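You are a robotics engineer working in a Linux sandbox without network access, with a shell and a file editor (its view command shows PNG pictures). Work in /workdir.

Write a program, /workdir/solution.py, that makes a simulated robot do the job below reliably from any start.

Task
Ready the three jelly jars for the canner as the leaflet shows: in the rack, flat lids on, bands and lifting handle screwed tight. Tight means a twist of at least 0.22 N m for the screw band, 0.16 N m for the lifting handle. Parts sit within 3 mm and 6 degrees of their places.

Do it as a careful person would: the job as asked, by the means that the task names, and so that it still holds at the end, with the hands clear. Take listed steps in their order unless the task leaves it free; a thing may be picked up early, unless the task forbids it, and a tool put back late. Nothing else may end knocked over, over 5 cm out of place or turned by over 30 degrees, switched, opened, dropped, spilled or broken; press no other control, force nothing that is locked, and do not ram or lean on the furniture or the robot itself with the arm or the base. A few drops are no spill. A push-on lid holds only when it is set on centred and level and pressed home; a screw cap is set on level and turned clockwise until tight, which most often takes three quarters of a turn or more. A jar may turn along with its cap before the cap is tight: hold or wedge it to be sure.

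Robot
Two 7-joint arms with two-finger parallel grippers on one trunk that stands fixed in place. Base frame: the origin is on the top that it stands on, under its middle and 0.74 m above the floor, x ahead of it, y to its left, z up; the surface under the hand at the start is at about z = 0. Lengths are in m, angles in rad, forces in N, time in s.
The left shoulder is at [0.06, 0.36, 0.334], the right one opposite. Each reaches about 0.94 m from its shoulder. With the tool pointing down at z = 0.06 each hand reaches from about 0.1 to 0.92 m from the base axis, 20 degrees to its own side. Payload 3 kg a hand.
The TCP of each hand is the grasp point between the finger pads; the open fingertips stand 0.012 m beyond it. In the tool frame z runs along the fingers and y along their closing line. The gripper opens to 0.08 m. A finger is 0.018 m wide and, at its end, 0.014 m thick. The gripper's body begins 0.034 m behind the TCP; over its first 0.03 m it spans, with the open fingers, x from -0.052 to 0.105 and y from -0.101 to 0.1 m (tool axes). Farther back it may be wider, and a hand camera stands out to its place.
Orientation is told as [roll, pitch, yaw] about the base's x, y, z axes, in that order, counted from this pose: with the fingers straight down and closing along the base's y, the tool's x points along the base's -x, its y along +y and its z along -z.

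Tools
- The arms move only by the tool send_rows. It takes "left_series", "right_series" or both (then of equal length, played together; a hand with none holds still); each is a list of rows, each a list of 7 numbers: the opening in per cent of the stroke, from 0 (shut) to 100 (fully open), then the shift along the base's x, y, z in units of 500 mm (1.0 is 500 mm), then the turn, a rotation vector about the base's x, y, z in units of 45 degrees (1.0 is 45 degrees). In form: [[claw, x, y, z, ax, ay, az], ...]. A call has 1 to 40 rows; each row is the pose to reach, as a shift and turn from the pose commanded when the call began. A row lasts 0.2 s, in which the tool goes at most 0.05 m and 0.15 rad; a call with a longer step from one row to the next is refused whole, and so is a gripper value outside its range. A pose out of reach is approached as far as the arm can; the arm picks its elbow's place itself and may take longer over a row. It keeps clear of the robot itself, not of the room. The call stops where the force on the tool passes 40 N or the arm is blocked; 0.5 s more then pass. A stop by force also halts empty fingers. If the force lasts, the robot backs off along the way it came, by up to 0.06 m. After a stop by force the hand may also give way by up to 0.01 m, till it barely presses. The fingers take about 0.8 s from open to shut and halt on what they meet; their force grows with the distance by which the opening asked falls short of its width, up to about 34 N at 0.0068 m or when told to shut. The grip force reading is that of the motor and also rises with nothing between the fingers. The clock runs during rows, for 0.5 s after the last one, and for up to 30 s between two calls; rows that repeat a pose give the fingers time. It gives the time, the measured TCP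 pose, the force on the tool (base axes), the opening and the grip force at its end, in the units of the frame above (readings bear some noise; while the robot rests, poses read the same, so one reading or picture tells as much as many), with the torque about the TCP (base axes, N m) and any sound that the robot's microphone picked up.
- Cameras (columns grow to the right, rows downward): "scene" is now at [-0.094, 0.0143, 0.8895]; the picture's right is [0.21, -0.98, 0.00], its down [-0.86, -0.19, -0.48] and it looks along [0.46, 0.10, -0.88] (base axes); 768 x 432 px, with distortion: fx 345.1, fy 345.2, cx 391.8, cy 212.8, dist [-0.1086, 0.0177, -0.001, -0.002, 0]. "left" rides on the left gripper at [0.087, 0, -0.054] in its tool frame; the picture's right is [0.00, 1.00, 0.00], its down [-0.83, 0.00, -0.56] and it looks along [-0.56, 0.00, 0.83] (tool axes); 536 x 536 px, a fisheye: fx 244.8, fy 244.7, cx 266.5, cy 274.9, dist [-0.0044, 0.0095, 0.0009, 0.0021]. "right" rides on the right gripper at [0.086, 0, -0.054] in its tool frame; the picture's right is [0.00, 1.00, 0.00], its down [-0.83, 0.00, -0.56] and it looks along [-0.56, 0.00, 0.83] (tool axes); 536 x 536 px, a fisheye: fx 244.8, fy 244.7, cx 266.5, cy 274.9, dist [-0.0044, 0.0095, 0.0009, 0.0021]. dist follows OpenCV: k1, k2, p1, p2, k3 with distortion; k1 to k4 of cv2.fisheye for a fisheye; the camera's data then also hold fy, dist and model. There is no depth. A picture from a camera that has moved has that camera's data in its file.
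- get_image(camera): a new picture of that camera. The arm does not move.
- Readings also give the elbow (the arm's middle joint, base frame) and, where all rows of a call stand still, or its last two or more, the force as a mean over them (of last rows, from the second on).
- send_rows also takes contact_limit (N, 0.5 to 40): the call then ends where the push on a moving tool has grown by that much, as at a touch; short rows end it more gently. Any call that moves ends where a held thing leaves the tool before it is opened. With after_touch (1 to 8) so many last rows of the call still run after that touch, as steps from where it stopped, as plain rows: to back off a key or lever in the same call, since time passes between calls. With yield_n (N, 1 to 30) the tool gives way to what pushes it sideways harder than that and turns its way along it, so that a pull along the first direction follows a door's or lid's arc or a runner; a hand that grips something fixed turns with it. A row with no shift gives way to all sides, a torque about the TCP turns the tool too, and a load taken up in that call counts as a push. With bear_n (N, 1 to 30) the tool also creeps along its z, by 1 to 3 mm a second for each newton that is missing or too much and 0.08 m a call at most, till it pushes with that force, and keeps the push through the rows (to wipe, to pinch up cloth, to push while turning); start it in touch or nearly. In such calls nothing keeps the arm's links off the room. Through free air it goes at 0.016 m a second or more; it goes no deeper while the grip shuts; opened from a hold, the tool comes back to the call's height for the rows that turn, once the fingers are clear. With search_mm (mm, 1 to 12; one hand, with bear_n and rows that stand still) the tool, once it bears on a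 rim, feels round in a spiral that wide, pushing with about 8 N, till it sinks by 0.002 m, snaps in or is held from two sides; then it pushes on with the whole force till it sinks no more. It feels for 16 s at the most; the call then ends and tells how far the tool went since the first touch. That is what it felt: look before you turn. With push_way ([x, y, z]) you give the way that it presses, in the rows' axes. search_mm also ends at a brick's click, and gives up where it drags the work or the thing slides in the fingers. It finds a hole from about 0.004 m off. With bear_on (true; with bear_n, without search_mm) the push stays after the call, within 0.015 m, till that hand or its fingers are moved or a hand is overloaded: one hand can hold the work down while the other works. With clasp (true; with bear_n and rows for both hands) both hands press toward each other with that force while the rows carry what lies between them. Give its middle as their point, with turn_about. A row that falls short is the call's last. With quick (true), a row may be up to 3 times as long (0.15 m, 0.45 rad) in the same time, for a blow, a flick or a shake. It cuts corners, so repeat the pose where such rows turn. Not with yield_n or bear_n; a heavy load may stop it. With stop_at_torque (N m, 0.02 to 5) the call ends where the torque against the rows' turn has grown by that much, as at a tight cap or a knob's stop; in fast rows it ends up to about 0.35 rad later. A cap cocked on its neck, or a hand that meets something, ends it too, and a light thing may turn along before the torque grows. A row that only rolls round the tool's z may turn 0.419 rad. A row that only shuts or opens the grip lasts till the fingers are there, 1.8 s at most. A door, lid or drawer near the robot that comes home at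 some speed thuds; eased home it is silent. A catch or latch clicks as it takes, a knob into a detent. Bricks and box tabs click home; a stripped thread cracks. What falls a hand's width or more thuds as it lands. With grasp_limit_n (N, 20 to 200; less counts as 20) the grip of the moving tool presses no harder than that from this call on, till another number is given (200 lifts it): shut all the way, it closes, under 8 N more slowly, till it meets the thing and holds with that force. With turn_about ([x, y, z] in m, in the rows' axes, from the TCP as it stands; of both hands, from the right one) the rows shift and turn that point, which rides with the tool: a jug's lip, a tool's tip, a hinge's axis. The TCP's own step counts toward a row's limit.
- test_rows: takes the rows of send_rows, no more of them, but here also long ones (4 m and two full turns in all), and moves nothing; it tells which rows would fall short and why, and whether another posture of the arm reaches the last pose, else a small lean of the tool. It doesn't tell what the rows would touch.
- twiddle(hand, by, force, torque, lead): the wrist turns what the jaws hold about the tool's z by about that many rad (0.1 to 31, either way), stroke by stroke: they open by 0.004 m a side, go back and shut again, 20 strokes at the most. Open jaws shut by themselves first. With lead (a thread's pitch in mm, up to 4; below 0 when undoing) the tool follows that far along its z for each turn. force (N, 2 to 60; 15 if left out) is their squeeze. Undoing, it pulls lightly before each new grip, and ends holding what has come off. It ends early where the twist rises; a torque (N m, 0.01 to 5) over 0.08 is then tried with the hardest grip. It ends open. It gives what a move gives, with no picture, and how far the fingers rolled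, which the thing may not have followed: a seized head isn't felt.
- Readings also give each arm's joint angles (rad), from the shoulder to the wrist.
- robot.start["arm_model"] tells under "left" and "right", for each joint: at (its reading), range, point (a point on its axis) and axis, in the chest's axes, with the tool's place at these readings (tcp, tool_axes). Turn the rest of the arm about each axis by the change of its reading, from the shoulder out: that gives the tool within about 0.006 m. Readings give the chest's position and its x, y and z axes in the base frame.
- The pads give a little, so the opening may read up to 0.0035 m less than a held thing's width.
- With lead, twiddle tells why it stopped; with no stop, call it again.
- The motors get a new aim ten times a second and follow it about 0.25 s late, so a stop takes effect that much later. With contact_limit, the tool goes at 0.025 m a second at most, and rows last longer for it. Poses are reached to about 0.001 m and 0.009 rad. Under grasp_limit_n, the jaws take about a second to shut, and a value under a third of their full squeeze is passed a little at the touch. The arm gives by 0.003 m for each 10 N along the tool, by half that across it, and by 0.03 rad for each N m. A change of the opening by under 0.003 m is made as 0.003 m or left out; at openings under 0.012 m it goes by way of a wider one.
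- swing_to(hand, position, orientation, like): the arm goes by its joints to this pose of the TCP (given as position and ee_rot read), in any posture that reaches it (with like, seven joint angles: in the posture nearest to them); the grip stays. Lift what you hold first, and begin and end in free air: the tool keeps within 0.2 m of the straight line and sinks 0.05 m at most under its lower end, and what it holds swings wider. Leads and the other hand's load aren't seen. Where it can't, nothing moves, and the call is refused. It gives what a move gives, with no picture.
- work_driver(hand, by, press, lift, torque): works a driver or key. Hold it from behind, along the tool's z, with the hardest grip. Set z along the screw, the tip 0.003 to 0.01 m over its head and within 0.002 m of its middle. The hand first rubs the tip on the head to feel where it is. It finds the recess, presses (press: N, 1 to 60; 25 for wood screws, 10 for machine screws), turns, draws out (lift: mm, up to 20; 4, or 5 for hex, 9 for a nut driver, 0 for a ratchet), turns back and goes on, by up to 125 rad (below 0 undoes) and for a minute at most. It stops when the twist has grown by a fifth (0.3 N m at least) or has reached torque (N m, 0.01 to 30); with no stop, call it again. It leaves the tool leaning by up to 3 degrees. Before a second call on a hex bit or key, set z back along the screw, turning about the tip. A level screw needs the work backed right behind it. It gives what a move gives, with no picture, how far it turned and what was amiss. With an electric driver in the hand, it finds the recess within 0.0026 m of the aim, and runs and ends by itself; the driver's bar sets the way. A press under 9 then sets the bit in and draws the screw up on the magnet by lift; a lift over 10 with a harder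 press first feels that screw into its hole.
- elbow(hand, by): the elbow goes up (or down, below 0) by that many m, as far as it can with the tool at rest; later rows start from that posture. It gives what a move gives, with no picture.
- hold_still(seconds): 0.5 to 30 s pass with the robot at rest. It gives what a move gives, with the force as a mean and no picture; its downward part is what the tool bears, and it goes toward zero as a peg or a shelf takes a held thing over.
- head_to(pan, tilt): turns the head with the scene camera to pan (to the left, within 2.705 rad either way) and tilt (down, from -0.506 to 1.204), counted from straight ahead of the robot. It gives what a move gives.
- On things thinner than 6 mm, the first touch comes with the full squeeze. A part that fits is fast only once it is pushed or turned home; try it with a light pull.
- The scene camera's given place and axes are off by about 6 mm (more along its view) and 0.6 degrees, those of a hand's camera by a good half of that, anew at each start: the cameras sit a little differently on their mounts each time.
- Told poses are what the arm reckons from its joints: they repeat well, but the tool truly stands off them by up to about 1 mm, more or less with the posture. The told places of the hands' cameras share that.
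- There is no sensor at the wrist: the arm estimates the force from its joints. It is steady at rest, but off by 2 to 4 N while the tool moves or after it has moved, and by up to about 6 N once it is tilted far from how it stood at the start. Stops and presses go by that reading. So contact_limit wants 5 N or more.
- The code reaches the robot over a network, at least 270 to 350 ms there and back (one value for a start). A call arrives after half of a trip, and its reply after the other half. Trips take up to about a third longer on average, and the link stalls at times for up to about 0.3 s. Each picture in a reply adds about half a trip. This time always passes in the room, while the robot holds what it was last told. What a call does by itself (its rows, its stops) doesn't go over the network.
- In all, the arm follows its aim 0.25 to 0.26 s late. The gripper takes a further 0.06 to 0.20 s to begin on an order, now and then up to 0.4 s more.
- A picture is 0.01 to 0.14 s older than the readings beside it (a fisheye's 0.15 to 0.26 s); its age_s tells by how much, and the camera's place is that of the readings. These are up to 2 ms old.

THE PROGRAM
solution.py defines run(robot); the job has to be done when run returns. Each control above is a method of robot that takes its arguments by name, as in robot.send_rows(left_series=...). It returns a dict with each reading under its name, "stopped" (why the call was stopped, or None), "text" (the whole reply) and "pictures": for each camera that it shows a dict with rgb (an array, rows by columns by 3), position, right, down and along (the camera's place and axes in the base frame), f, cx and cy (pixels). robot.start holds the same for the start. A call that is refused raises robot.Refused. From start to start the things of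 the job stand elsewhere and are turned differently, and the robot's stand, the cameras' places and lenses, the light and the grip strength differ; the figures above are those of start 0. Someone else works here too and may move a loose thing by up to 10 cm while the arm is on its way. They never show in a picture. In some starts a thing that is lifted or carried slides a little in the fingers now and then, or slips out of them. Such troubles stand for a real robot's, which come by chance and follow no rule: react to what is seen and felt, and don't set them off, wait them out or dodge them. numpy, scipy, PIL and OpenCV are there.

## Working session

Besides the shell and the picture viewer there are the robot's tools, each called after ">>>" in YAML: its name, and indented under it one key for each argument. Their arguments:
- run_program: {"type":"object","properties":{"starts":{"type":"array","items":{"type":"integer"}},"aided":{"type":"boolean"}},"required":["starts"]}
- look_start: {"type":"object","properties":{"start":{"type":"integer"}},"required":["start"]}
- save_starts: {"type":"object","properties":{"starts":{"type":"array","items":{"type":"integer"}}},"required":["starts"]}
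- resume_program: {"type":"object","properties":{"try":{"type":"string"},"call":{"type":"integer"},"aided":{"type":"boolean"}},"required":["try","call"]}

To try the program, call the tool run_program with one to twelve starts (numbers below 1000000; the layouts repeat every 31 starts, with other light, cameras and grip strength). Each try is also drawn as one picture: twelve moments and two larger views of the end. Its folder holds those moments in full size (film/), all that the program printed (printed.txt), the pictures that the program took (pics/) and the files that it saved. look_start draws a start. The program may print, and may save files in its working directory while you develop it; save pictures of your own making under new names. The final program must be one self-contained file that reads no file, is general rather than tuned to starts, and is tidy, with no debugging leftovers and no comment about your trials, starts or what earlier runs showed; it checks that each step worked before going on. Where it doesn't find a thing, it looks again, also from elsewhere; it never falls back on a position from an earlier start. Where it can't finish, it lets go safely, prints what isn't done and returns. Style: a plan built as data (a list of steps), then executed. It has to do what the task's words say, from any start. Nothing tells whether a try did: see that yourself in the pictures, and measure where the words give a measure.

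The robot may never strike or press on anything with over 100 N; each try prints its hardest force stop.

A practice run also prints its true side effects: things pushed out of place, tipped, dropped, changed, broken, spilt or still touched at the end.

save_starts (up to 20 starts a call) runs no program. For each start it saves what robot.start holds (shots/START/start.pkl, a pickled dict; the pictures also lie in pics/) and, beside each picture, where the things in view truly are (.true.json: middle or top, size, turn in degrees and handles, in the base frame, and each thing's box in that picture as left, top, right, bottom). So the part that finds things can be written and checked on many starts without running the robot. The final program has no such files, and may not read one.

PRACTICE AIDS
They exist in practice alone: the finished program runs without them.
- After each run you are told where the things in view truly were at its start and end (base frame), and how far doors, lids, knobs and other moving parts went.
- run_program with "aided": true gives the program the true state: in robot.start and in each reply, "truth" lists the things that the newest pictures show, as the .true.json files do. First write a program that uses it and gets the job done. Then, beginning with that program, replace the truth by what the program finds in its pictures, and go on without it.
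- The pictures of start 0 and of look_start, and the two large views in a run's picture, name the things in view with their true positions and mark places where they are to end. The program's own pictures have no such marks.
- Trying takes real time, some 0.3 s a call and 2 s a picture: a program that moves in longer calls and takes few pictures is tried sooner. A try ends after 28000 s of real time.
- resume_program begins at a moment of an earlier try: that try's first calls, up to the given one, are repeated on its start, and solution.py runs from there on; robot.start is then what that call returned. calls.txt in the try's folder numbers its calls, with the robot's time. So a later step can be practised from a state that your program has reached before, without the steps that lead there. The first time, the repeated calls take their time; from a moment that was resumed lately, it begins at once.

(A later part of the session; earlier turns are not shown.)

```bash
cd /workdir; cat dev/src/60_job*
```

```text
# --------------------------------------------------------------------------- the work

def way_to_grasp(goals):
    """The tool's way to a grasp and up with the thing; the camera looks from the second pose."""
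    above = lifted(backed(goals, 0.07), hand_points(STROKE)[0])
    return [above, backed(goals, 0.07), backed(goals, 0.04), backed(goals, 0.02), goals,
            shifted(goals, 0.03 * Z), shifted(goals, 0.08 * Z)]


def way_to_release(points):
    """The tool's way down with a load and off again; the camera looks from the first pose."""
    return lambda goals: [lifted(shifted(goals, 0.06 * Z), points), shifted(goals, 0.03 * Z), goals,
                          backed(goals, 0.04), shifted(backed(goals, 0.04), 0.03 * Z)]


class Job:
    """The skills that the plan's steps use."""

    def __init__(self, robot):
        self.robot = robot
        self.world = World(View(robot.start["pictures"]["scene"]))
        self.hands = left, right = Hand(robot, "left", self.world), Hand(robot, "right", self.world)
        left.other, right.other = right, left
        self.hand = left
        self.overviews = []
        self.doubt = None
        self.chance, self.variety = np.random.default_rng(0), 0.0

    def use(self, hand):
        hand.other.park()
        self.hand = hand
        return hand

    def vary(self, costs):
        """After a failure, other choices get their turn."""
        return costs + self.variety * self.chance.random(np.shape(costs))

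    # ---- looking round

    def calibrate(self, hand):
        """Finds how the hand's camera sits on its mount, by the holes of the empty rack."""
        out, views = np.sign(hand.chain.shoulder[1]), []
        middle = spot_rack([View(self.robot.get_image(camera="scene")["pictures"]["scene"])])[0]
        for heading, distance, lean, aside in ((-1.8, 0.25, 0.26, 0.0), (-0.6, 0.34, 0.5, 0.07), (0.0, 0.27, 0.0, 0.0),
                                               (1.1, 0.25, 0.26, 0.0)):
            views += hand.look_from(middle + aside * out * Y, distance, self.vary(heading) * out, lean, 0.4)
        found = calibrate(views, hand.mount, middle)
        if found is None:
            raise Trouble(f"the {hand.side} camera does not see the rack's holes")
        hand.mount, self.world.rack = found
        hand.felt, hand.calibrated = np.median([view.felt for view in views], 0), True

    def overview(self, middle, distance):
        """Pictures of a point from three sides, by the hand on whose side it lies."""
        out = 1.0 if middle[1] > 0.5 * self.world.rack[1, 3] else -1.0
        hand, turn, views = self.use(self.hands[out < 0.0]), self.vary(0.0), []
        for heading in out * (turn + np.array([0.0, -1.6, -3.1])):
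            views += (hand.look_from(middle * (1.0, 1.0, 0.0), distance, heading, 0.15)
                      or hand.look_from(np.array([0.36, 0.8 * middle[1], 0.0]), 0.38, heading, 0.15))
        if len(views) < 2:
            raise Trouble("there is no place to look from")
        return views

    def survey(self):
        """Looks over the whole table."""
        world, views = self.world, {}
        for hand in self.hands:
            if not hand.calibrated:
                self.calibrate(self.use(hand))
            out = np.sign(hand.chain.shoulder[1])
            middle = np.array([0.35, world.rack[1, 3] + 0.23 * out, 0.0])
            views[hand] = middle, self.overview(middle, 0.4)
        self.overviews = [view for _, some in views.values() for view in some]
        if world.leaflet is None:
            world.measure_table(self.overviews)
        if not world.measure_fixtures(self.overviews):
            raise Trouble("the boards or the leaflet do not show")
        for middle, some in views.values():
            world.search(some, middle, 0.31)

    def look_again(self, middle):
        """Looks closely round a point where something went otherwise than planned."""
        views = self.overview(np.array([np.clip(middle[0], 0.26, 0.48), middle[1], 0.0]), 0.3)
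        if np.linalg.norm(middle - self.world.rack[:3, 3]) < 0.25:
            self.world.review_rack(views)
        self.world.search(views, middle * (1.0, 1.0, 0.0), 0.22)

    # ---- planning

    def plan_release(self, hand, kind, grip, seats, costs, without):
        """The best Move that brings a thing, held in that way, to one of the seats."""
        opening = kind.width(inverse(grip)) + 0.013
        points = np.vstack([hand_points(opening)[0], carry(grip, kind.points())])
        return hand.plan(seats @ inverse(grip), self.vary(costs), way_to_release(points), opening, without)

    def plan_placing(self, hand, thing, grip, place):
        seats = frame(self.world.seat(thing.kind, place)) @ spin(Z, circle(24))
        return self.plan_release(hand, thing.kind, grip, seats, np.zeros(len(seats)), [thing] + self.world.stack(place))

    def plan_setting_down(self, hand, thing, grip):
        """The best Move that leaves a thing on bare felt, upright if it can stand."""
        kind, (spots, room) = thing.kind, self.world.free_spots(self.overviews, [thing])
        leans = np.array([side * lean for lean in kind.rests for side in (-1.0, 1.0)])
        rests = spin(Y, np.radians(leans))
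        rests = shifted(rests, -kind.lowest(rests)[:, None] * Z)
        drop = np.maximum(0.003 - carry(rests @ inverse(grip), hand_points(STROKE)[0])[..., 2].min(-1), 0.0)
        rests, leans = shifted(rests, drop[:, None] * Z)[drop < 0.006], np.abs(leans[drop < 0.006]) - min(kind.rests)
        far = np.linalg.norm((spots - thing.middle)[:, :2], axis=1)
        across = np.maximum(-spots[:, 1] * np.sign(hand.chain.shoulder[1]), 0.0)
        spot_costs = 4.0 * far + 8.0 * across + 40.0 * (0.12 - room) + 10.0 * np.abs(spots[:, 0] - 0.38)
        if not len(spots) or not len(rests):
            return None
        best = [np.argmin(np.linalg.norm(spots - spot, axis=1)) for spot in peaks(-spot_costs, spots, 20, 0.06)]
        seats = frame(spots[best])[:, None, None] @ spin(Z, circle(12))[:, None] @ rests
        costs = np.broadcast_to(spot_costs[best, None, None] + 0.1 * leans, seats.shape[:3])
        return self.plan_release(hand, kind, grip, seats.reshape(-1, 4, 4), costs.ravel(), [thing])

    def plan_grasp(self, thing, place):
        """The best Move to a grasp with which the thing can go to its place or, with none given, to a free spot."""
        kind, stance = thing.kind, facing(thing.pose, np.cross(Z, thing.pose[:3, 2]))
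        grips, costs = kind.holds(place is None)
        widths = np.array([kind.width(grip) for grip in grips])
        goals = (stance @ spin(Z, circle(24)))[None] @ grips[:, None]
        tilt = np.pi - tilt_of(goals)
        costs = self.vary(costs[:, None] + 1.5 * tilt ** 2 + 3.0 * np.abs(goals[..., 2, 1]))
        costs[(tilt > 1.15) | (np.abs(goals[..., 2, 1]) > 0.5)] = np.inf
        ease = costs.copy()
        for width in np.unique(widths):
            usable = np.isfinite(costs) & (widths == width)[:, None]
            ease[usable] += self.hand.tightness(goals[usable], width + 0.011, [thing])
        found = []
        for k in np.argsort(ease.min(1))[:np.isfinite(ease.min(1)).sum()]:
            if len(found) >= 4 and ease[k].min() > ease.min() + 0.5 or len(found) >= 10:
                break
            for hand in self.hands:
                onward = (self.plan_setting_down(hand, thing, inverse(grips[k])) if place is None
                          else self.plan_placing(hand, thing, inverse(grips[k]), place))
                for room, extra in ((0.02, 0.0), (0.011, 1.5)) if onward else ():
                    move = hand.plan(goals[k], costs[k] + extra, way_to_grasp, widths[k] + room, [thing])
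                    if move:
                        found.append(move._replace(cost=move.cost + onward.cost, grip=inverse(grips[k])))
                        log("     option", hand.side, describe(inverse(grips[k])), "open %.3f cost %.1f + %.1f" % (move.opening, move.cost, onward.cost))  # dev
        return min(found, key=lambda move: move.cost, default=None)

    # ---- taking and putting

    def approach(self, move):
        """Brings the open hand to where it sees the thing before its fingers."""
        hand = self.use(move.hand)
        hand.set_fingers(move.opening)
        if not hand.travel(move.way[0], move.q):
            raise Trouble(f"the {hand.side} arm has no clear way")
        if np.linalg.norm(twist(hand.pose, move.way[1])[0]) > 0.005:
            hand.glide(move.way[1])
        return hand

    def take(self, thing, move):
        """Grasps a thing and lifts it. Tells False if a closer look shows that the grasp has no room."""
        kind, before = thing.kind, thing.pose
        self.doubt = thing.middle
        hand = self.approach(move)
        self.world.refine(thing, hand.look())
        goal = facing(thing.pose, before[:3, 1]) @ inverse(before) @ move.way[4]
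        if not np.isfinite(hand.tightness(goal[None], move.opening, [thing], slack=0.0005)[0]):
            hand.rise()
            return False
        hand.glide(backed(goal, 0.055))
        hand.reach(goal)
        hand.shut_on(kind, inverse(move.grip))
        hand.hold(thing, shifted(move.grip, (inverse(hand.pose) @ goal)[:3, 3] * (1.0, 0.0, 1.0)))
        self.world.things.remove(thing)
        hand.rise(0.03)
        return True

    def hover(self, hand, move):
        """Carries the held thing to above its goal and sees how it sits in the fingers."""
        if move is None or not hand.travel(move.way[0], move.q):
            raise Trouble(f"the {hand.side} arm has no way to put the {hand.held.kind.name} down")
        view = hand.look()
        return view if hand.follow_slip(view) else None

    def set_down(self, hand):
        """Leaves the held thing on a free spot."""
        thing = hand.held
        for _ in range(2):
            move, before = self.plan_setting_down(hand, thing, hand.grip), hand.grip
            self.hover(hand, move)
            if np.linalg.norm(before - hand.grip) < 0.1:
                break
        goal = shifted(move.way[2], -thing.kind.lowest(move.way[2] @ hand.grip) * Z)
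        self.doubt = goal[:3, 3]
        hand.glide(shifted(goal, 0.012 * Z), 0.02)
        hand.bear(6.0, 0.012)
        thing.pose = hand.pose @ hand.grip
        self.world.things.append(thing)
        hand.let_go()
        hand.rise()

    def aim(self, hand, place):
        """From above its place, the tool's pose that puts the held thing level onto it."""
        thing, world = hand.held, self.world
        for _ in range(4):
            view = self.hover(hand, self.plan_placing(hand, thing, hand.grip, place))
            if view is None:
                raise Trouble(f"the {thing.kind.name} does not show between the fingers")
            if not (world.stack(place) and world.locate_stack([view], place)):
                world.locate_rack([view])
                if world.stack(place) and not world.locate_stack([view], place):
                    raise Trouble("the jar does not show in its cup")
            now = hand.pose @ hand.grip
            goal = frame(world.seat(thing.kind, place)) @ inverse(along(now[:3, 3], now[:3, 2])) @ hand.pose
            shift, turn = twist(hand.pose, goal)
            if (np.linalg.norm(shift[:2]) < 0.02 and np.linalg.norm(turn) < 0.2
                    and np.isfinite(hand.tightness(goal[None], hand.width + 0.012, world.stack(place), 0.001)[0])):
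                return goal
        raise Trouble(f"the {thing.kind.name} cannot be lined up with its place")

    def seat(self, hand, place):
        """Lowers the held thing into its place, feeling for it if it comes to rest too high."""
        kind = hand.held.kind
        for _ in range(3):
            goal = self.aim(hand, place)
            hand.glide(shifted(goal, kind.way_in * Z), 0.015)
            hand.glide(shifted(goal, kind.way_in * Z))
            check(kind.name + " over its place", hand.pose @ hand.grip)  # dev
            hand.bear(8.0, kind.way_in)
            log("     high", hand.pose[2, 3] - goal[2, 3])  # dev
            if hand.pose[2, 3] - goal[2, 3] > 0.003:
                hand.bear(8.0, kind.way_in, search_mm=5.0 if kind is HANDLE else 3.0)
                log("     high after search", hand.pose[2, 3] - goal[2, 3])  # dev
            if -0.007 < hand.pose[2, 3] - goal[2, 3] < 0.003:
                return
            hand.rise(0.06)
        raise Trouble(f"the {kind.name} does not go down into its place")

    def fetch(self, kind, place):
        """Picks up a thing of that kind. Gives the hand, or None if something had to be set down elsewhere first."""
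        world = self.world
        if not world.loose(kind):
            self.survey()
        blockers = world.in_the_way(kind, place)
        things = sorted(world.loose(kind), key=lambda thing: self.vary(
            tilt_of(thing.pose) + np.linalg.norm(thing.middle - world.rack[:3, 3])))
        if not things:
            raise Trouble(f"no {kind.name} shows on the table")
        choices = [(thing, goal) for goal in (place, None) for thing in things]
        for thing, goal in [(thing, goal) for thing, goal in choices if thing in blockers or not blockers] + [
                (thing, None) for thing in blockers]:
            for _ in range(3):
                log("PLAN", kind.name, thing.middle, "tilt %.0f" % np.degrees(tilt_of(thing.pose)), goal)  # dev
                move = self.plan_grasp(thing, goal)
                if move is None:
                    break
                if self.take(thing, move):
                    if goal is not None:
                        return move.hand
                    self.set_down(move.hand)
                    return None
        self.doubt = (blockers or things)[0].middle
        raise Trouble(f"there is no room to grasp a {kind.name}")

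    def put(self, kind, place):
        """Step: a thing of that kind goes to its place, and is seen to sit there."""
        hand = next((hand for hand in self.hands if hand.held), None) or self.fetch(kind, place)
        if hand is None:
            return
        thing, self.doubt = hand.held, self.world.rack[:3, 3]
        self.world.turned[place], self.world.tight[place] = 0.0, False
        self.seat(hand, place)
        thing.pose = frame((*(hand.pose @ hand.grip)[:2, 3], kind.seat))
        self.world.things.append(thing)
        hand.let_go()
        hand.rise(0.02)
        thing.place = place
        if not self.world.still_placed(thing, [hand.look()]):
            thing.place = None
            raise Trouble(f"the {kind.name} does not sit in its place")
        self.doubt = None

    # ---- screwing

    def screwing_moves(self, hand, thing, sense):
        """Moves to a grasp from above with the wrist wound back; the elbow swings in a stroke and needs room too."""
        kind, without = thing.kind, self.world.stack(thing.place)
        goals = frame(thing.middle) @ spin(Z, circle(48)) @ kind.from_above
        opening, solids = kind.width(kind.from_above) + 0.014, hand.surroundings(without)
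        if not np.isfinite(hand.tightness(goals, opening, without, 0.002)).all():
            return
        halfway = (hand.chain.low[6] + hand.chain.high[6]) / 2.0 + np.linspace(-0.06, 0.06, 13)
        for cost, k, q in hand.rank(goals, self.vary(np.zeros(len(goals))), solids, halfway)[:4]:
            back, ahead = (hand.rolled(q, goals[k], way, solids) for way in (-sense, sense))
            stroke = np.array(back[::-1] + [q] + ahead)
            way = way_to_grasp(spin(Z, sense * ROLL_STEP * len(back), thing.middle) @ goals[k])
            above = hand.follow(stroke[0], way[2::-1], solids)
            if len(above) == 3 and len(stroke) > 8:
                cost += 2.0 * ROLL_STEP * (27 - len(stroke)) + 60.0 * max(0.05 - hand.arm_gap(stroke, solids).min(), 0.0)
                log("     screwing", hand.side, len(stroke), "%.1f" % cost, hand.arm_gap(stroke, solids).min(), stroke[0].round(2), stroke[-1].round(2))  # dev
                yield Move(cost, hand, way, above[-1], opening)

    def grasp_to_turn(self, thing, sense):
        """Takes hold of a placed band or handle from above and presses on it. Gives the hand."""
        kind = thing.kind
        moves = [move for hand in self.hands for move in self.screwing_moves(hand, thing, sense)]
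        if not moves:
            raise Trouble(f"there is no room to turn the {kind.name}")
        hand = self.approach(min(moves, key=lambda move: move.cost + 2.0 * (move.hand is not self.hand)))
        if not self.world.still_placed(thing, [hand.look()]):
            raise Trouble(f"the {kind.name} does not sit in its place")
        goal = facing(shifted(kind.from_above, thing.middle), hand.pose[:3, 1])
        hand.glide(backed(goal, 0.025))
        hand.reach(goal)
        hand.shut_on(kind, kind.from_above)
        hand.bear(kind.thread.press)
        return hand

    def release(self, hand, thing):
        thing.pose = frame((*hand.pose[:2, 3], self.world.height(thing.kind, thing.place)))
        hand.set_fingers(thing.kind.width(thing.kind.from_above) + 0.014)
        hand.rise(0.07)

    def stroke(self, hand, thing):
        """Turns as far as the arm can, slowly near home. Tells whether the twist stopped the hand twice running."""
        turned, place, thread = self.world.turned, thing.place, thing.kind.thread
        room, stops = hand.room_to_roll(1.0), 0
        for _ in range(8):
            free = 0.9 * thread.turn - turned[place]
            by, pace = (min(room, free), 0.2) if free > 0.3 and not stops else (min(room, 0.25 if stops else 1.9), 0.05)
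            if by < 0.1:
                break
            went = hand.roll(by, pace, bear_n=thread.press, stop_at_torque=TWIST)
            turned[place], room = turned[place] + went, room - went
            check_turn(hand, turned[place])  # dev
            if hand.stopped and "torque" not in hand.stopped:
                raise Trouble(f"turning the {thing.kind.name} was stopped: {hand.stopped}")
            stops = stops + 1 if hand.stopped else 0
            if stops == 2:
                return True
            if stops:
                hand.bear(thread.press)
                room = max(room, 0.15)
        return False

    def turn_back(self, thing):
        """Undoes a thread that binds before it is home, till it sits loose and level."""
        turned, place = self.world.turned, thing.place
        for _ in range(6):
            if turned[place] > -0.5:
                hand = self.grasp_to_turn(thing, -1.0)
                turned[place] += hand.roll(-min(hand.room_to_roll(-1.0), turned[place] + 1.0), 0.2, bear_n=12.0)
                self.release(hand, thing)
        turned[place] = 0.0

    def tighten(self, kind, place):
        """Step: the band or handle is screwed down, stroke by stroke, till the twist stops the hand."""
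        world, thing = self.world, self.world.placed(kind, place)
        self.doubt, begun = thing.middle, world.turned[place]
        for _ in range(20):
            hand = self.grasp_to_turn(thing, 1.0)
            stopped = self.stroke(hand, thing)
            self.release(hand, thing)
            if stopped or world.turned[place] > max(begun, kind.thread.turn) + 4.0:
                break
        if not stopped:
            raise Trouble(f"the {kind.name} does not come tight")
        if world.turned[place] < 0.75 * kind.thread.turn:
            self.turn_back(thing)
            raise Trouble(f"the {kind.name} bound before it was home")
        world.tight[place] = True
        if not world.still_placed(thing, [hand.look()]):
            raise Trouble(f"the {kind.name} does not show in its place")
        self.doubt = None

    # ---- carrying out the plan

    def is_done(self, step):
        thing = self.world.placed(step.kind, step.place)
        return thing is not None and (self.world.tight[step.place] or step.action is not Job.tighten)

    def clear_hand(self):
        """After a failure: the hand gets clear of things, and sets down what it still holds."""
        hand = self.hand
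        if not hand.held:
            if hand.opening == 0.0 and hand.width > 0.008:
                hand.set_fingers(min(hand.width + 0.014, STROKE))
            if carry(hand.pose, hand.outline())[:, 2].min() < 0.14:
                hand.glide(backed(hand.pose, 0.04), 0.02, 0.03)
        hand.rise(0.01)
        if hand.held:
            self.set_down(hand)

    def next_step(self, plan):
        """The first step that is not done, after looking at whatever is in doubt; None if all is seen to be done."""
        if self.world.leaflet is None:
            self.survey()
        if self.doubt is not None:
            self.clear_hand()
            self.look_again(self.doubt)
            self.doubt = None
        if all(map(self.is_done, plan)):
            self.world.review_rack(self.overview(self.world.rack[:3, 3], 0.3))
        return next((step for step in plan if not self.is_done(step)), None)

    def carry_out(self, plan):
        """Works through the plan. Gives the steps that are not done."""
        for hand in self.hands:
            hand.rise(max(0.37 - hand.pose[2, 3], 0.0))
            hand.rest = hand.q
        attempts = 0
        while attempts < MOST_ATTEMPTS and max(hand.clock for hand in self.hands) < MOST_SECONDS:
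            attempts += 1
            try:
                step = self.next_step(plan)
                if step is None:
                    break
                log("STEP", step.words)  # dev
                step.action(self, step.kind, step.place)
                if self.is_done(step):
                    attempts, self.variety = 0, 0.0
            except (Trouble, self.robot.Refused) as trouble:
                print("Trying again:", trouble)
                log("TROUBLE", trouble)  # dev
                self.variety = 0.4 * attempts
        for finish in (self.clear_hand, self.hand.park, self.hand.other.park):
            try:
                finish()
            except (Trouble, self.robot.Refused) as trouble:
                print("While clearing the hands:", trouble)
        return [step for step in plan if not self.is_done(step)]


# --------------------------------------------------------------------------- the plan

Step = namedtuple("Step", "action kind place words")

MOST_ATTEMPTS, MOST_SECONDS = 7, 2400.0
MOST_SECONDS = 1400.0  # dev
PLAN = (
    [Step(Job.put, JAR, cup, f"jar {cup + 1} into the rack") for cup in range(3)]
    + [Step(Job.put, LID, cup, f"flat lid onto jar {cup + 1}") for cup in range(3)]
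    + [step for cup in range(3) for step in (Step(Job.put, BAND, cup, f"screw band onto jar {cup + 1}"),
                                             Step(Job.tighten, BAND, cup, f"screw band of jar {cup + 1} tight"))]
    + [Step(Job.put, HANDLE, STUD, "lifting handle onto the stud"),
       Step(Job.tighten, HANDLE, STUD, "lifting handle tight")]
)


def run(robot):
    robot = Spy(robot)  # dev
    undone = Job(robot).carry_out(PLAN)
    print("Not done: " + "; ".join(step.words for step in undone) if undone else "The jars are ready for the canner.")
```

```bash
cd /workdir; cat dev/src/36_things* dev/src/40_world*
```

```text
# --------------------------------------------------------------------------- the things and how they look

def leaning(tilt, count):
    """Axes that lean by tilt degrees, all round."""
    return list(ring(np.sin(np.radians(tilt)), np.cos(np.radians(tilt)), count))


class Area:
    """The part of the table that is searched: round a point, and not under the leaflet."""

    def __init__(self, middle, radius, leaflet, rack):
        self.middle, self.radius, self.leaflet, self.rack = middle, radius, leaflet, rack

    def holds(self, points):
        local = np.abs(carry(inverse(self.leaflet), points))
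        return ((np.linalg.norm((points - self.middle)[..., :2], axis=-1) < self.radius) & (points[..., 0] > 0.09)
                & ((local[..., 0] > LEAFLET.depth) | (local[..., 1] > LEAFLET.width)))

    def clear_of_rack(self, points):
        return (np.linalg.norm((points - self.rack[:3, 3])[..., :2], axis=-1) > RACK_RADIUS) | (points[..., 2] > 0.06)

    def sheet(self, height, step):
        return sheet(self.middle - self.radius - 0.04, self.middle + self.radius + 0.04, height, step)

    def peaks(self, score, points, count, apart, least):
        return peaks(score * self.holds(points), points, count, apart, least)


def grip_of(pitch, height):
    """The tool's pose on a thing: over its axis, leaned about the closing line."""
    return frame(np.multiply.outer(height, Z)) @ spin(Y, pitch) @ frame(axes=TOOL_DOWN)


Thread = namedtuple("Thread", "home press turn")


class Kind:
    """A turned part: its frame lies in its middle, with z toward the end that belongs on top."""

    name, count = "", 3
    parts = ()                # the cylinders that make it up: radius, bottom, top
    grips = ()                # heights of the grasp point above its middle, the best first
    spare_grips = ()          # more of them, good enough to move it to a better spot
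    shorts = (0.0,)           # how far the grasp point may stay short of its axis, for the fingertips' sake
    pitches = (0, 0)          # the tool's lean (degrees) against its axis with which it can be put in place
    rests = ()                # leans (degrees) with which it can be let go on the table, the best first
    seat = 0.0                # height of its middle as it is put in place
    way_in = 0.0              # how far above that it is still clear of everything
    play = 0.0                # how far off centre it may then be
    thread = None             # height of its middle when home, the press that holds its base still, the turn till home
    least_fit = 0.5
    contrast = None

    @property
    def bottom(self):
        return self.parts[0][1]

    @property
    def from_above(self):
        return grip_of(0.0, self.grips[0])

    def solids(self, pose):
        return [Solid(pose @ frame((low + high) / 2.0 * Z), (radius, (high - low) / 2.0))
                for radius, low, high in self.parts]

    def points(self):
        return np.vstack([ring(radius, height, 12) for radius, low, high in self.parts
                          for height in np.linspace(low, high, int((high - low) / 0.02) + 2)])

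    def width(self, tool):
        """What the fingers span with the tool at this pose in the thing's frame."""
        radius, low, high = min(self.parts, key=lambda part: max(part[1] - tool[2, 3], tool[2, 3] - part[2]))
        return high - low if abs(tool[2, 1]) > 0.7 else 2.0 * radius

    def holds(self, only_to_move):
        """The tool's poses on the thing in which the pads alone touch it, and a cost for each."""
        heights = np.array(self.grips + (self.spare_grips if only_to_move else ()))
        pitches = np.arange(-176, 180, 8) if only_to_move else np.arange(self.pitches[0], self.pitches[1] + 1, 4)
        pitch, choice, short = grid(np.radians(pitches), np.arange(len(heights)), self.shorts).T
        tools = backed(grip_of(pitch, heights[choice.astype(int)]), short[:, None])
        costs = 4.0 * np.minimum(np.abs(pitch), 0.2) + 1.5 * pitch ** 2 + 0.7 * choice + 2e4 * short ** 2
        fingers = carry(tools, np.array([hand_points(self.width(tool) + 0.004)[0] for tool in tools]))
        clear = clearance(fingers, self.solids(frame())) > 0.0015
        clear &= carry(inverse(tools), self.points())[..., 2].min(-1) > -0.031
        return tools[clear], costs[clear]

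    def lowest(self, pose):
        return carry(pose, self.points())[..., 2].min(-1)

    def fit(self, views, poses, **options):
        return best_fit(views, self, poses, **options)

    def settle(self, views, pose, hiders):
        """A thing that nearly stands on the table, a board or a pedestal does so exactly, if that fits as well."""
        level = min((0.0, BOARD_TOP, PEDESTAL_TOP), key=lambda top: abs(pose[2, 3] + self.bottom - top))
        tilt, off = np.degrees(tilt_of(pose)), abs(pose[2, 3] + self.bottom - level)
        if tilt > 16.0 or off > 0.007:
            return pose
        standing, score = fit(views, self, frame((*pose[:2, 3], level - self.bottom)), (0.004, 0.002, 0.0015), sliding, hiders)
        return standing if tilt < 7.0 and off < 0.005 or score > agreement(views, self, pose, hiders) - 0.06 else pose


class Jar(Kind):
    name = "jar"
    parts = ((0.027, -0.031, 0.016), (0.0225, 0.016, 0.031))
    grips, spare_grips, pitches, rests = (0.012, 0.006), (0.0,), (-16, 16), (0, 8, 15, 90)
    seat, way_in, play = 0.034, 0.03, 0.012
    least_fit = 0.45
    jelly = ((0.0, -0.0275), (0.021, -0.0275), (0.024, -0.0245), (0.024, 0.0115), (0.0204, 0.018), (0.0204, 0.0235),
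             (0.0, 0.0235))
    contrast = staticmethod(step_of((0.65, -1.0, 0.3), 0.12))

    def outline(self, eye):
        """The jelly through the glass and, seen from above, its brighter top inside the mouth."""
        body = silhouette(self.jelly, eye)
        slant = np.degrees(angle_between(eye, Z))
        if slant > 60.0:
            return body
        near = circle_edge(0.0201, 0.031)[0] @ unit(eye * (1.0, 1.0, 0.0)) / 0.0201
        top = join(part_of(circle_edge(0.0204, 0.0235), near < 0.0), part_of(circle_edge(0.0201, 0.031), near > 0.35))
        return top if slant < 18.0 else join(top, part_of(body, body[0][:, 2] < 0.012))

    def guesses(self, views, area):
        points = np.array([area.sheet(height, 0.003) for height in (0.035, 0.06)])
        score = np.array([ring_mean(seen(views, "jelly", layer), 0.0, 0.024, 0.003) for layer in points])
        return [[along(spot * (1.0, 1.0, 0.85), axis) for axis in [Z] + leaning(25, 4) + leaning(90, 8)]
                for spot in area.peaks(score, points, 5, 0.045, 0.3)]

    def fit(self, views, poses, **options):
        """The jelly narrows toward the mouth; both ways round are tried."""
        found = best_fit(views, self, poses, **options)
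        flipped = best_fit(views, self, [found[0] @ spin(X, np.pi, -0.002 * Z)], **options)
        log("     jar ways", found[1], flipped[1])  # dev
        return max(found, flipped, key=lambda f: f[1] + 0.08 * f[0][2, 2])


class Lid(Kind):
    name = "lid"
    parts = ((0.0245, -0.0025, 0.0025),)
    grips, spare_grips, pitches, rests = (0.0103,), (0.005, 0.0), (-8, 8), (0, 15, 30, 45)
    seat, way_in, play = 0.065, 0.008, 0.0024

    @staticmethod
    def contrast(inner, outer):
        """Gold against anything else, or glare against something darker."""
        glare = ramp(inner[..., 1], 200.0, 245.0) * (inner - outer)[..., 1] / 50.0
        return np.maximum(step_of((0.15, 0.75, -1.6), 0.2)(inner, outer), glare)

    def outline(self, eye):
        return silhouette(((0.0, -0.0005), (0.0246, -0.0005), (0.0246, 0.002), (0.0, 0.002)), eye)

    def guesses(self, views, area):
        points = np.array([area.sheet(height, 0.003) for height in (0.005, 0.017, 0.03, 0.048, 0.067)])
        gold = [seen(views, "gold", layer) for layer in points]
        score = np.array([ring_mean(g, 0.0, 0.023, 0.003) - 2.0 * ring_mean(g, 0.028, 0.04, 0.003) for g in gold])
        return [[along(spot, axis) for axis in [Z] + leaning(25, 4)] for spot in area.peaks(score, points, 5, 0.04, 0.2)]


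class Band(Kind):
    name = "band"
    parts = ((0.028, -0.0075, 0.0075),)
    grips, spare_grips, pitches, rests = (0.006, 0.009), (0.0,), (-8, 8), (0, 15, 30, 45, 90)
    seat, way_in, play = 0.068, 0.015, 0.008
    thread = Thread(home=0.062, press=28.0, turn=7.9)
    least_fit = 0.55
    contrast = staticmethod(step_of((-0.3, 0.0, 1.0), 0.15))

    def outline(self, eye):
        return join(circle_edge(0.0274, 0.0068), circle_edge(0.0183, 0.0068, -1.0, 36))

    def guesses(self, views, area):
        points = np.array([area.sheet(height, 0.002) for height in (0.015, 0.027, 0.042, 0.058, 0.075)])
        grey = [seen(views, "grey", layer) for layer in points]
        score = np.array([ring_mean(g, 0.018, 0.027, 0.002) - 0.5 * ring_mean(g, 0.0, 0.012, 0.002)
                          - ring_mean(g, 0.033, 0.04, 0.002) for g in grey])
        return [[along(spot - 0.007 * axis, axis) for axis in [Z] + leaning(20, 6)]
                for spot in area.peaks(score, points, 6, 0.035, 0.15)]


class Handle(Kind):
    name, count = "handle", 1
    parts = ((0.0065, -0.06, 0.038), (0.017, 0.038, 0.06))
    grips, spare_grips, pitches, rests = (0.049,), (0.02, 0.0, -0.02, -0.04, -0.052), (-88, 8), (85,)
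    shorts = (0.0, 0.005, 0.008)
    seat, way_in, play = 0.076, 0.018, 0.01
    thread = Thread(home=0.072, press=22.0, turn=25.1)
    least_fit = 0.45
    shape = ((0.0, -0.06), (0.006, -0.06), (0.006, 0.038), (0.013, 0.0381), (0.0165, 0.042), (0.0165, 0.056),
             (0.013, 0.06), (0.0, 0.06))
    contrast = staticmethod(any_step)

    def outline(self, eye):
        return silhouette(self.shape, eye)

    def holds(self, only_to_move):
        """To draw it out of a corner, the fingertips may also span the knob's length, just above the tube."""
        tools, costs = super().holds(only_to_move)
        if not only_to_move:
            return tools, costs
        ends = backed(grip_of(np.pi / 2.0, self.grips[0]), 0.0205) @ spin(Z, np.radians([-90.0, 90.0]))
        return np.vstack([tools, ends]), np.append(costs, (9.0, 9.0))

    def likeness(self, views, poses):
        """How much the colours at each pose are those of a dark knob on a lighter metal tube."""
        knob = carry(poses, np.vstack([ring(0.009, height, 8) for height in (0.044, 0.049, 0.054)]))
        tube = carry(poses, np.linspace(-0.055, 0.03, 10)[:, None] * Z)
        darker = seen(views, "light", tube).mean(-1) - seen(views, "light", knob).mean(-1)
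        metal = 1.0 - seen(views, "felt", tube).mean(-1)
        return ramp(seen(views, "dark", knob).mean(-1), 0.4, 0.85) * ramp(metal, 0.2, 0.7) * ramp(darker, -0.1, 0.3)

    def guesses(self, views, area):
        found = []
        for height, axes in ((0.024, leaning(81, 90)), (0.088, leaning(85, 90)), (0.121, [Z])):
            points = area.sheet(height, 0.003)
            dark = seen(views, "dark", points)
            knobs = ring_mean(dark, 0.0, 0.013, 0.003) - 0.5 * ring_mean(dark, 0.024, 0.034, 0.003)
            for knob in area.peaks(knobs * area.clear_of_rack(points), points, 6 if height < 0.05 else 2, 0.025, 0.35):
                poses = np.array([along(knob - 0.049 * axis, axis) for axis in axes])
                tubes = [seen(views, "plain", carry(poses, np.linspace(-0.055, 0.03, 10)[:, None] * Z)
                              + aside * np.cross(Z, axes)[:, None]).mean(-1) for aside in (0.0, -0.014, 0.014)]
                score = self.likeness(views, poses) * (0.3 + tubes[0] - 0.4 * (tubes[1] + tubes[2]))
                if score.max() > 0.05:
                    found.append([shifted(poses[np.argmax(score)], rise * Z) for rise in (0.0, -0.006, 0.006)])
        return found

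    def fit(self, views, poses, **options):
        pose, score = best_fit(views, self, poses, **options)
        return pose, score * self.likeness(views, pose)


JAR, LID, BAND, HANDLE = KINDS = Jar(), Lid(), Band(), Handle()


# --------------------------------------------------------------------------- what stands on the table

TABLE = block((-1.0, -2.0, -1.0), (2.0, 2.0, 0.0))
TRAVEL_FLOOR = block((-1.0, -2.0, -1.0), (2.0, 2.0, CARRY_HEIGHT - 0.005))
MAST = capsule(np.zeros(3), np.array([-0.1, 0.0, 0.9]), 0.06)
STUD = 3


class Trouble(Exception):
    """A step did not work out as planned."""


class Thing:
    """One jar, lid, band or handle; place is its cup, or the stud, once it is there."""

    def __init__(self, kind, pose, views, score):
        self.kind, self.pose, self.views, self.score = kind, pose, views, score
        self.place = None

    @property
    def middle(self):
        return self.pose[:3, 3]


class World:
    """Everything that the pictures have shown so far."""

    def __init__(self, scene):
        self.rack = frame(spot_rack([scene])[0])
        self.far = self.left = 0.0
        self.measure_table([scene])
        self.boards, self.leaflet, self.pedestals = {}, None, []
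        self.things = []
        self.turned, self.tight = [0.0] * (STUD + 1), [False] * (STUD + 1)

    def measure_table(self, views):
        self.far = table_edge(views, self.rack, X, self.rack[0, 3] + 0.34)
        self.left = table_edge(views, self.rack, Y, max(self.rack[1, 3] + 0.4, 0.5))

    def measure_fixtures(self, views):
        """Finds the boards and the leaflet; tells whether all of them showed."""
        low, high = (0.05, self.rack[1, 3] - 0.6), (self.far, self.left)
        boards = {board: board.find(views, low, high) for board in (JAR_BOARD, LID_BOARD)}
        leaflet, score = LEAFLET.find(views, self.rack)
        log("fixtures", [(p[:2, 3], s) for p, s in boards.values()], leaflet[:2, 3], score)  # dev
        if min(score, *(found[1] for found in boards.values())) < 0.25:
            return False
        self.boards, self.leaflet = {board: found[0] for board, found in boards.items()}, leaflet
        return True

    def room(self):
        """The walls at the table's far and left edges, with the window sill and the breaker box."""
        far, left = self.far, self.left
        return [MAST, block((far, -2.0, 0.0), (far + 1.0, 2.0, 2.0)),
                block((far - 0.05, -2.0, 0.2), (far + 1.0, left - 0.7, 2.0)),
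                block((-1.0, left, 0.0), (2.0, left + 1.0, 2.0)),
                block((far - 0.58, left - 0.085, 0.47), (far - 0.24, left + 1.0, 2.0)),
                block((far - 0.56, left - 0.115, 0.65), (far - 0.49, left + 1.0, 0.82))]

    def ground(self):
        return [TABLE] + [board.solids(pose)[0] for board, pose in self.boards.items()]

    def standing(self, without=()):
        """What stands on the table; until that is known, the room that it may take up."""
        if self.leaflet is None:
            return [block((0.1, -2.0, 0.0), (2.0, 2.0, 0.125)), block((self.rack[0, 3] + 0.2, -2.0, 0.0), (2.0, 2.0, 0.27))]
        solids = RACK.solids(self.rack) + LEAFLET.solids(self.leaflet) + self.pedestals
        solids += [solid for board, pose in self.boards.items() for solid in board.solids(pose)[1:]]
        return solids + [solid for thing in self.things if thing not in without for solid in thing.kind.solids(thing.pose)]

    def solids(self, without=()):
        return self.ground() + self.room() + self.standing(without)

    # ---- the rack and what is in it

    def placed(self, kind, place):
        return next((thing for thing in self.things if thing.kind is kind and thing.place == place), None)

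    def loose(self, kind):
        return [thing for thing in self.things if thing.kind is kind and thing.place is None]

    def stack(self, place):
        return [thing for kind in KINDS for thing in [self.placed(kind, place)] if thing]

    def seat(self, kind, place):
        """Where a thing's middle belongs as it is put in place."""
        below = [thing for thing in self.stack(place) if KINDS.index(thing.kind) < KINDS.index(kind)]
        spot = below[-1].middle if below else carry(self.rack, np.vstack([CUPS, np.zeros(3)]))[place]
        return np.array([*spot[:2], kind.seat])

    def height(self, kind, place):
        """How high a placed thing's middle is, by how far it has been screwed down."""
        thread = kind.thread
        return np.interp(self.turned[place], (0.0, thread.turn), (kind.seat, thread.home)) if thread else kind.seat

    def move_rack(self, pose):
        for thing in self.things:
            if thing.place is not None:
                thing.pose = pose @ inverse(self.rack) @ thing.pose
        self.rack = pose

    def cup_colours(self, views, racks, cup):
        """How much of a cup's mouth shows jelly, and how much a lid, for each pose of the rack."""
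        return [seen(views, name, carry(racks, CUPS[cup] + ring(0.015, height, 16))).mean(-1)
                for name, height in (("jelly", 0.0545), ("gold", 0.064))]

    def locate_rack(self, views):
        """Finds the rack again by its rim, and its turn by what its cups hold."""
        before = self.rack
        for wide in (False, True):
            if wide:
                middle = spot_rack(views, before[:3, 3] - 0.24, before[:3, 3] + 0.24)[0]
                self.move_rack(frame(middle, before[:3, :3]))
            pose, score = fit(views, RACK, self.rack, motions=sliding, hiders=self.standing())
            log("     rack rim", (pose[:2, 3] - before[:2, 3]) * 1000, score)  # dev
            if score > 0.4:
                break
        else:
            self.move_rack(before)
            raise Trouble("the rack does not show")
        turns = np.radians(np.arange(-60.0, 60.0, 1.0))
        poses, score = pose @ spin(Z, turns), -0.7 * np.abs(turns)
        for cup in range(3):
            if self.placed(JAR, cup):
                score += np.maximum(*self.cup_colours(views, poses, cup))
            else:
                light = [seen(views, "light", carry(poses, (HOLES[cup][:, None] + ring(radius, 0.0, 4)).reshape(-1, 3)))
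                         for radius in (0.0015, 0.0055)]
                score += np.clip(3.0 * (light[1] - light[0]) * (np.minimum(*light) > 0.0), -1.0, 1.0).mean(-1)
        log("     rack turn", np.degrees(turns[np.argmax(score)]), score.max())  # dev
        pose = poses[np.argmax(score)]
        empty = [cup for cup in range(3) if not self.placed(JAR, cup)]
        self.move_rack(fit_holes(views, pose, empty) if empty else pose)
        check("rack", self.rack)  # dev

    def hiders_of(self, thing):
        """What may hide part of a placed thing."""
        own = [other for other in self.stack(thing.place) if KINDS.index(other.kind) <= KINDS.index(thing.kind)]
        return RACK.solids(self.rack)[2:] + [
            solid for other in self.things if other not in own for solid in other.kind.solids(other.pose)]

    def locate_stack(self, views, cup):
        """Finds the top of what stands in a cup exactly; tells whether it is there."""
        stack = self.stack(cup)
        top = stack[-1]
        pose, score = slide_onto(views, top.kind, top.pose, self.hiders_of(top))
        log("     stack", cup, top.kind.name, (pose[:2, 3] - top.middle[:2]) * 1000, score)  # dev
        check(top.kind.name, pose)  # dev
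        if score < 0.8 * top.kind.least_fit:
            return False
        for thing in stack:
            thing.pose = frame((*pose[:2, 3], thing.middle[2]))
        return True

    def still_placed(self, thing, views):
        """Whether the views show a placed thing sitting level on what is under it; its place is made exact."""
        kind, hiders = thing.kind, self.hiders_of(thing)
        level, score = slide_onto(views, kind, thing.pose, hiders)
        tipped, tipped_score = fit(views, kind, level, (0.004, 0.003, 0.002, 0.0015), tipping, hiders)
        off = level[:2, 3] - self.seat(kind, thing.place)[:2]
        log("     placed?", kind.name, "off", off * 1000, "moved", (level[:2, 3] - thing.middle[:2]) * 1000, "score %.2f tipped %.2f tilt %.1f" % (score, tipped_score, np.degrees(tilt_of(tipped))))  # dev
        check(kind.name, level)  # dev
        askew = tilt_of(tipped) > np.radians(4.0) and tipped_score > score + 0.12
        if askew or score < 0.8 * kind.least_fit or np.linalg.norm(off) > kind.play:
            return False
        for each in self.stack(thing.place) if kind is BAND else [thing]:
            each.pose = frame((*level[:2, 3], each.middle[2]))
        return True

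    def review_rack(self, views):
        """Whatever no longer shows in its place is no longer counted as being there."""
        self.locate_rack(views)
        for cup in range(3):
            jelly, gold = self.cup_colours(views, self.rack, cup)
            log("     cup", cup, jelly, gold)  # dev
            for thing in self.stack(cup)[::-1]:
                shows = {JAR: jelly + gold > 0.3, LID: gold > 0.5 * jelly + 0.15}.get(thing.kind, True)
                if shows and (self.locate_stack(views, cup) or thing.kind is not BAND):
                    break
                self.things.remove(thing)
        for handle in self.stack(STUD):
            if not self.still_placed(handle, views):
                self.things.remove(handle)

    def in_the_way(self, kind, place):
        """The loose things that lie on a place or close by it."""
        column = self.seat(kind, place) + np.linspace(kind.bottom, 0.1, 12)[:, None] * Z
        return [thing for thing in self.things if thing.place is None
                and clearance(column, thing.kind.solids(thing.pose)) < kind.parts[0][0] + 0.006]

    def adopt(self, thing, views):
        """Counts a thing as placed if it sits level where one of its kind belongs next."""
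        kind, pose = thing.kind, thing.pose
        for place in [STUD] if kind is HANDLE else range(3):
            off = thing.middle - self.seat(kind, place)
            if len(self.stack(place)) == KINDS.index(kind) % STUD and np.linalg.norm(off) < 0.015 and tilt_of(pose) < 0.3:
                thing.place, thing.pose = place, frame((*pose[:2, 3], self.height(kind, place)))
                if self.still_placed(thing, views):
                    return True
                thing.place, thing.pose = None, pose
        return False

    # ---- loose things

    def refine(self, thing, view):
        """Makes a loose thing's pose exact by a close view."""
        kind, views = thing.kind, thing.views[-4:] + [view]
        hiders = self.hiders() + [
            solid for other in self.things if other is not thing for solid in other.kind.solids(other.pose)]
        near = slide_onto([view], kind, thing.pose, hiders)[0]
        pose = kind.settle(views, best_fit(views, kind, [thing.pose, near], hiders=hiders)[0], hiders)
        exact, score = fit([view], kind, pose, (0.003, 0.002, 0.0015), sliding, hiders)
        log("     near", kind.name, (near[:2, 3] - thing.middle[:2]) * 1000, (pose[:3, 3] - thing.middle) * 1000, (exact - pose)[:2, 3] * 1000, "%.2f" % score)  # dev
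        if score < 0.75 * kind.least_fit or np.linalg.norm(exact - pose) > 0.003:
            raise Trouble(f"the {kind.name} is not where it was seen")
        thing.pose, thing.views = exact, views
        check(kind.name, thing.pose)  # dev

    def hiders(self):
        return LEAFLET.solids(self.leaflet) + [solid for board, pose in self.boards.items() for solid in board.solids(pose)]

    def unmoved(self, thing, views):
        pose, score = fit(views, thing.kind, thing.pose, (0.005, 0.003, 0.002), sliding, self.hiders())
        return score > thing.kind.least_fit and np.linalg.norm(pose[:3, 3] - thing.middle) < 0.003

    def search(self, views, middle, radius):
        """Brings what is known of the loose things round a point up to date; one at that point is measured anew."""
        area, hiders = Area(middle, radius, self.leaflet, self.rack), self.hiders()
        old = [thing for thing in self.things if thing.place is None and area.holds(thing.middle[None])[0]
               and not (np.linalg.norm((thing.middle - middle)[:2]) > 0.03 and self.unmoved(thing, views))]
        self.things = [thing for thing in self.things if thing not in old]
        for kind in KINDS:
            guesses = kind.guesses(views, area) + [[thing.pose] for thing in old if thing.kind is kind]
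            for pose, score in sorted((kind.fit(views, poses, hiders=hiders) for poses in guesses), key=lambda f: -f[1]):
                rivals = [thing for thing in self.things if thing.kind is kind]
                apart = min((np.linalg.norm(thing.middle - pose[:3, 3]) for thing in rivals), default=1.0)
                log("   found", kind.name, pose[:3, 3], "tilt %.0f" % np.degrees(tilt_of(pose)), "%.2f" % score, "apart %.3f" % apart)  # dev
                sunk = clearance(carry(pose, kind.points()), LEAFLET.solids(self.leaflet) + [TABLE]) < -0.007
                if score < kind.least_fit or sunk or apart < 0.025:
                    continue
                if len(rivals) == kind.count:
                    weakest = min(rivals, key=lambda thing: thing.score + (thing.place is not None))
                    if weakest.place is not None or score < weakest.score + 0.03:
                        continue
                    self.things.remove(weakest)
                thing = Thing(kind, pose, views, score)
                self.things.append(thing)
                if not self.adopt(thing, views):
                    thing.pose = kind.settle(views, pose, hiders)
                check(kind.name, thing.pose)  # dev
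        for lid in self.loose(LID):
            if abs(lid.middle[2] + LID.bottom - PEDESTAL_TOP) < 1e-4 and clearance(lid.middle[None], self.pedestals) > 0.01:
                self.pedestals.append(Solid(frame(lid.middle * (1.0, 1.0, 0.0)), (0.017, PEDESTAL_TOP - 0.001)))

    def free_spots(self, views, without=()):
        """Points of bare felt, each with the room that it has round it."""
        spots = grid(np.arange(0.16, 0.56, 0.035), self.rack[1, 3] + np.arange(-0.49, 0.5, 0.035), (0.0,))
        bare = seen(views, "felt", spots[:, None] + np.vstack([ring(0.02, 0.0, 6), ring(0.045, 0.0, 12)])).mean(-1)
        room = clearance(spots[:, None] + 0.008 * Z, self.solids(without)[1:], most=0.12)
        return spots[(bare > 0.85) & (room > 0.05)], room[(bare > 0.85) & (room > 0.05)]
```

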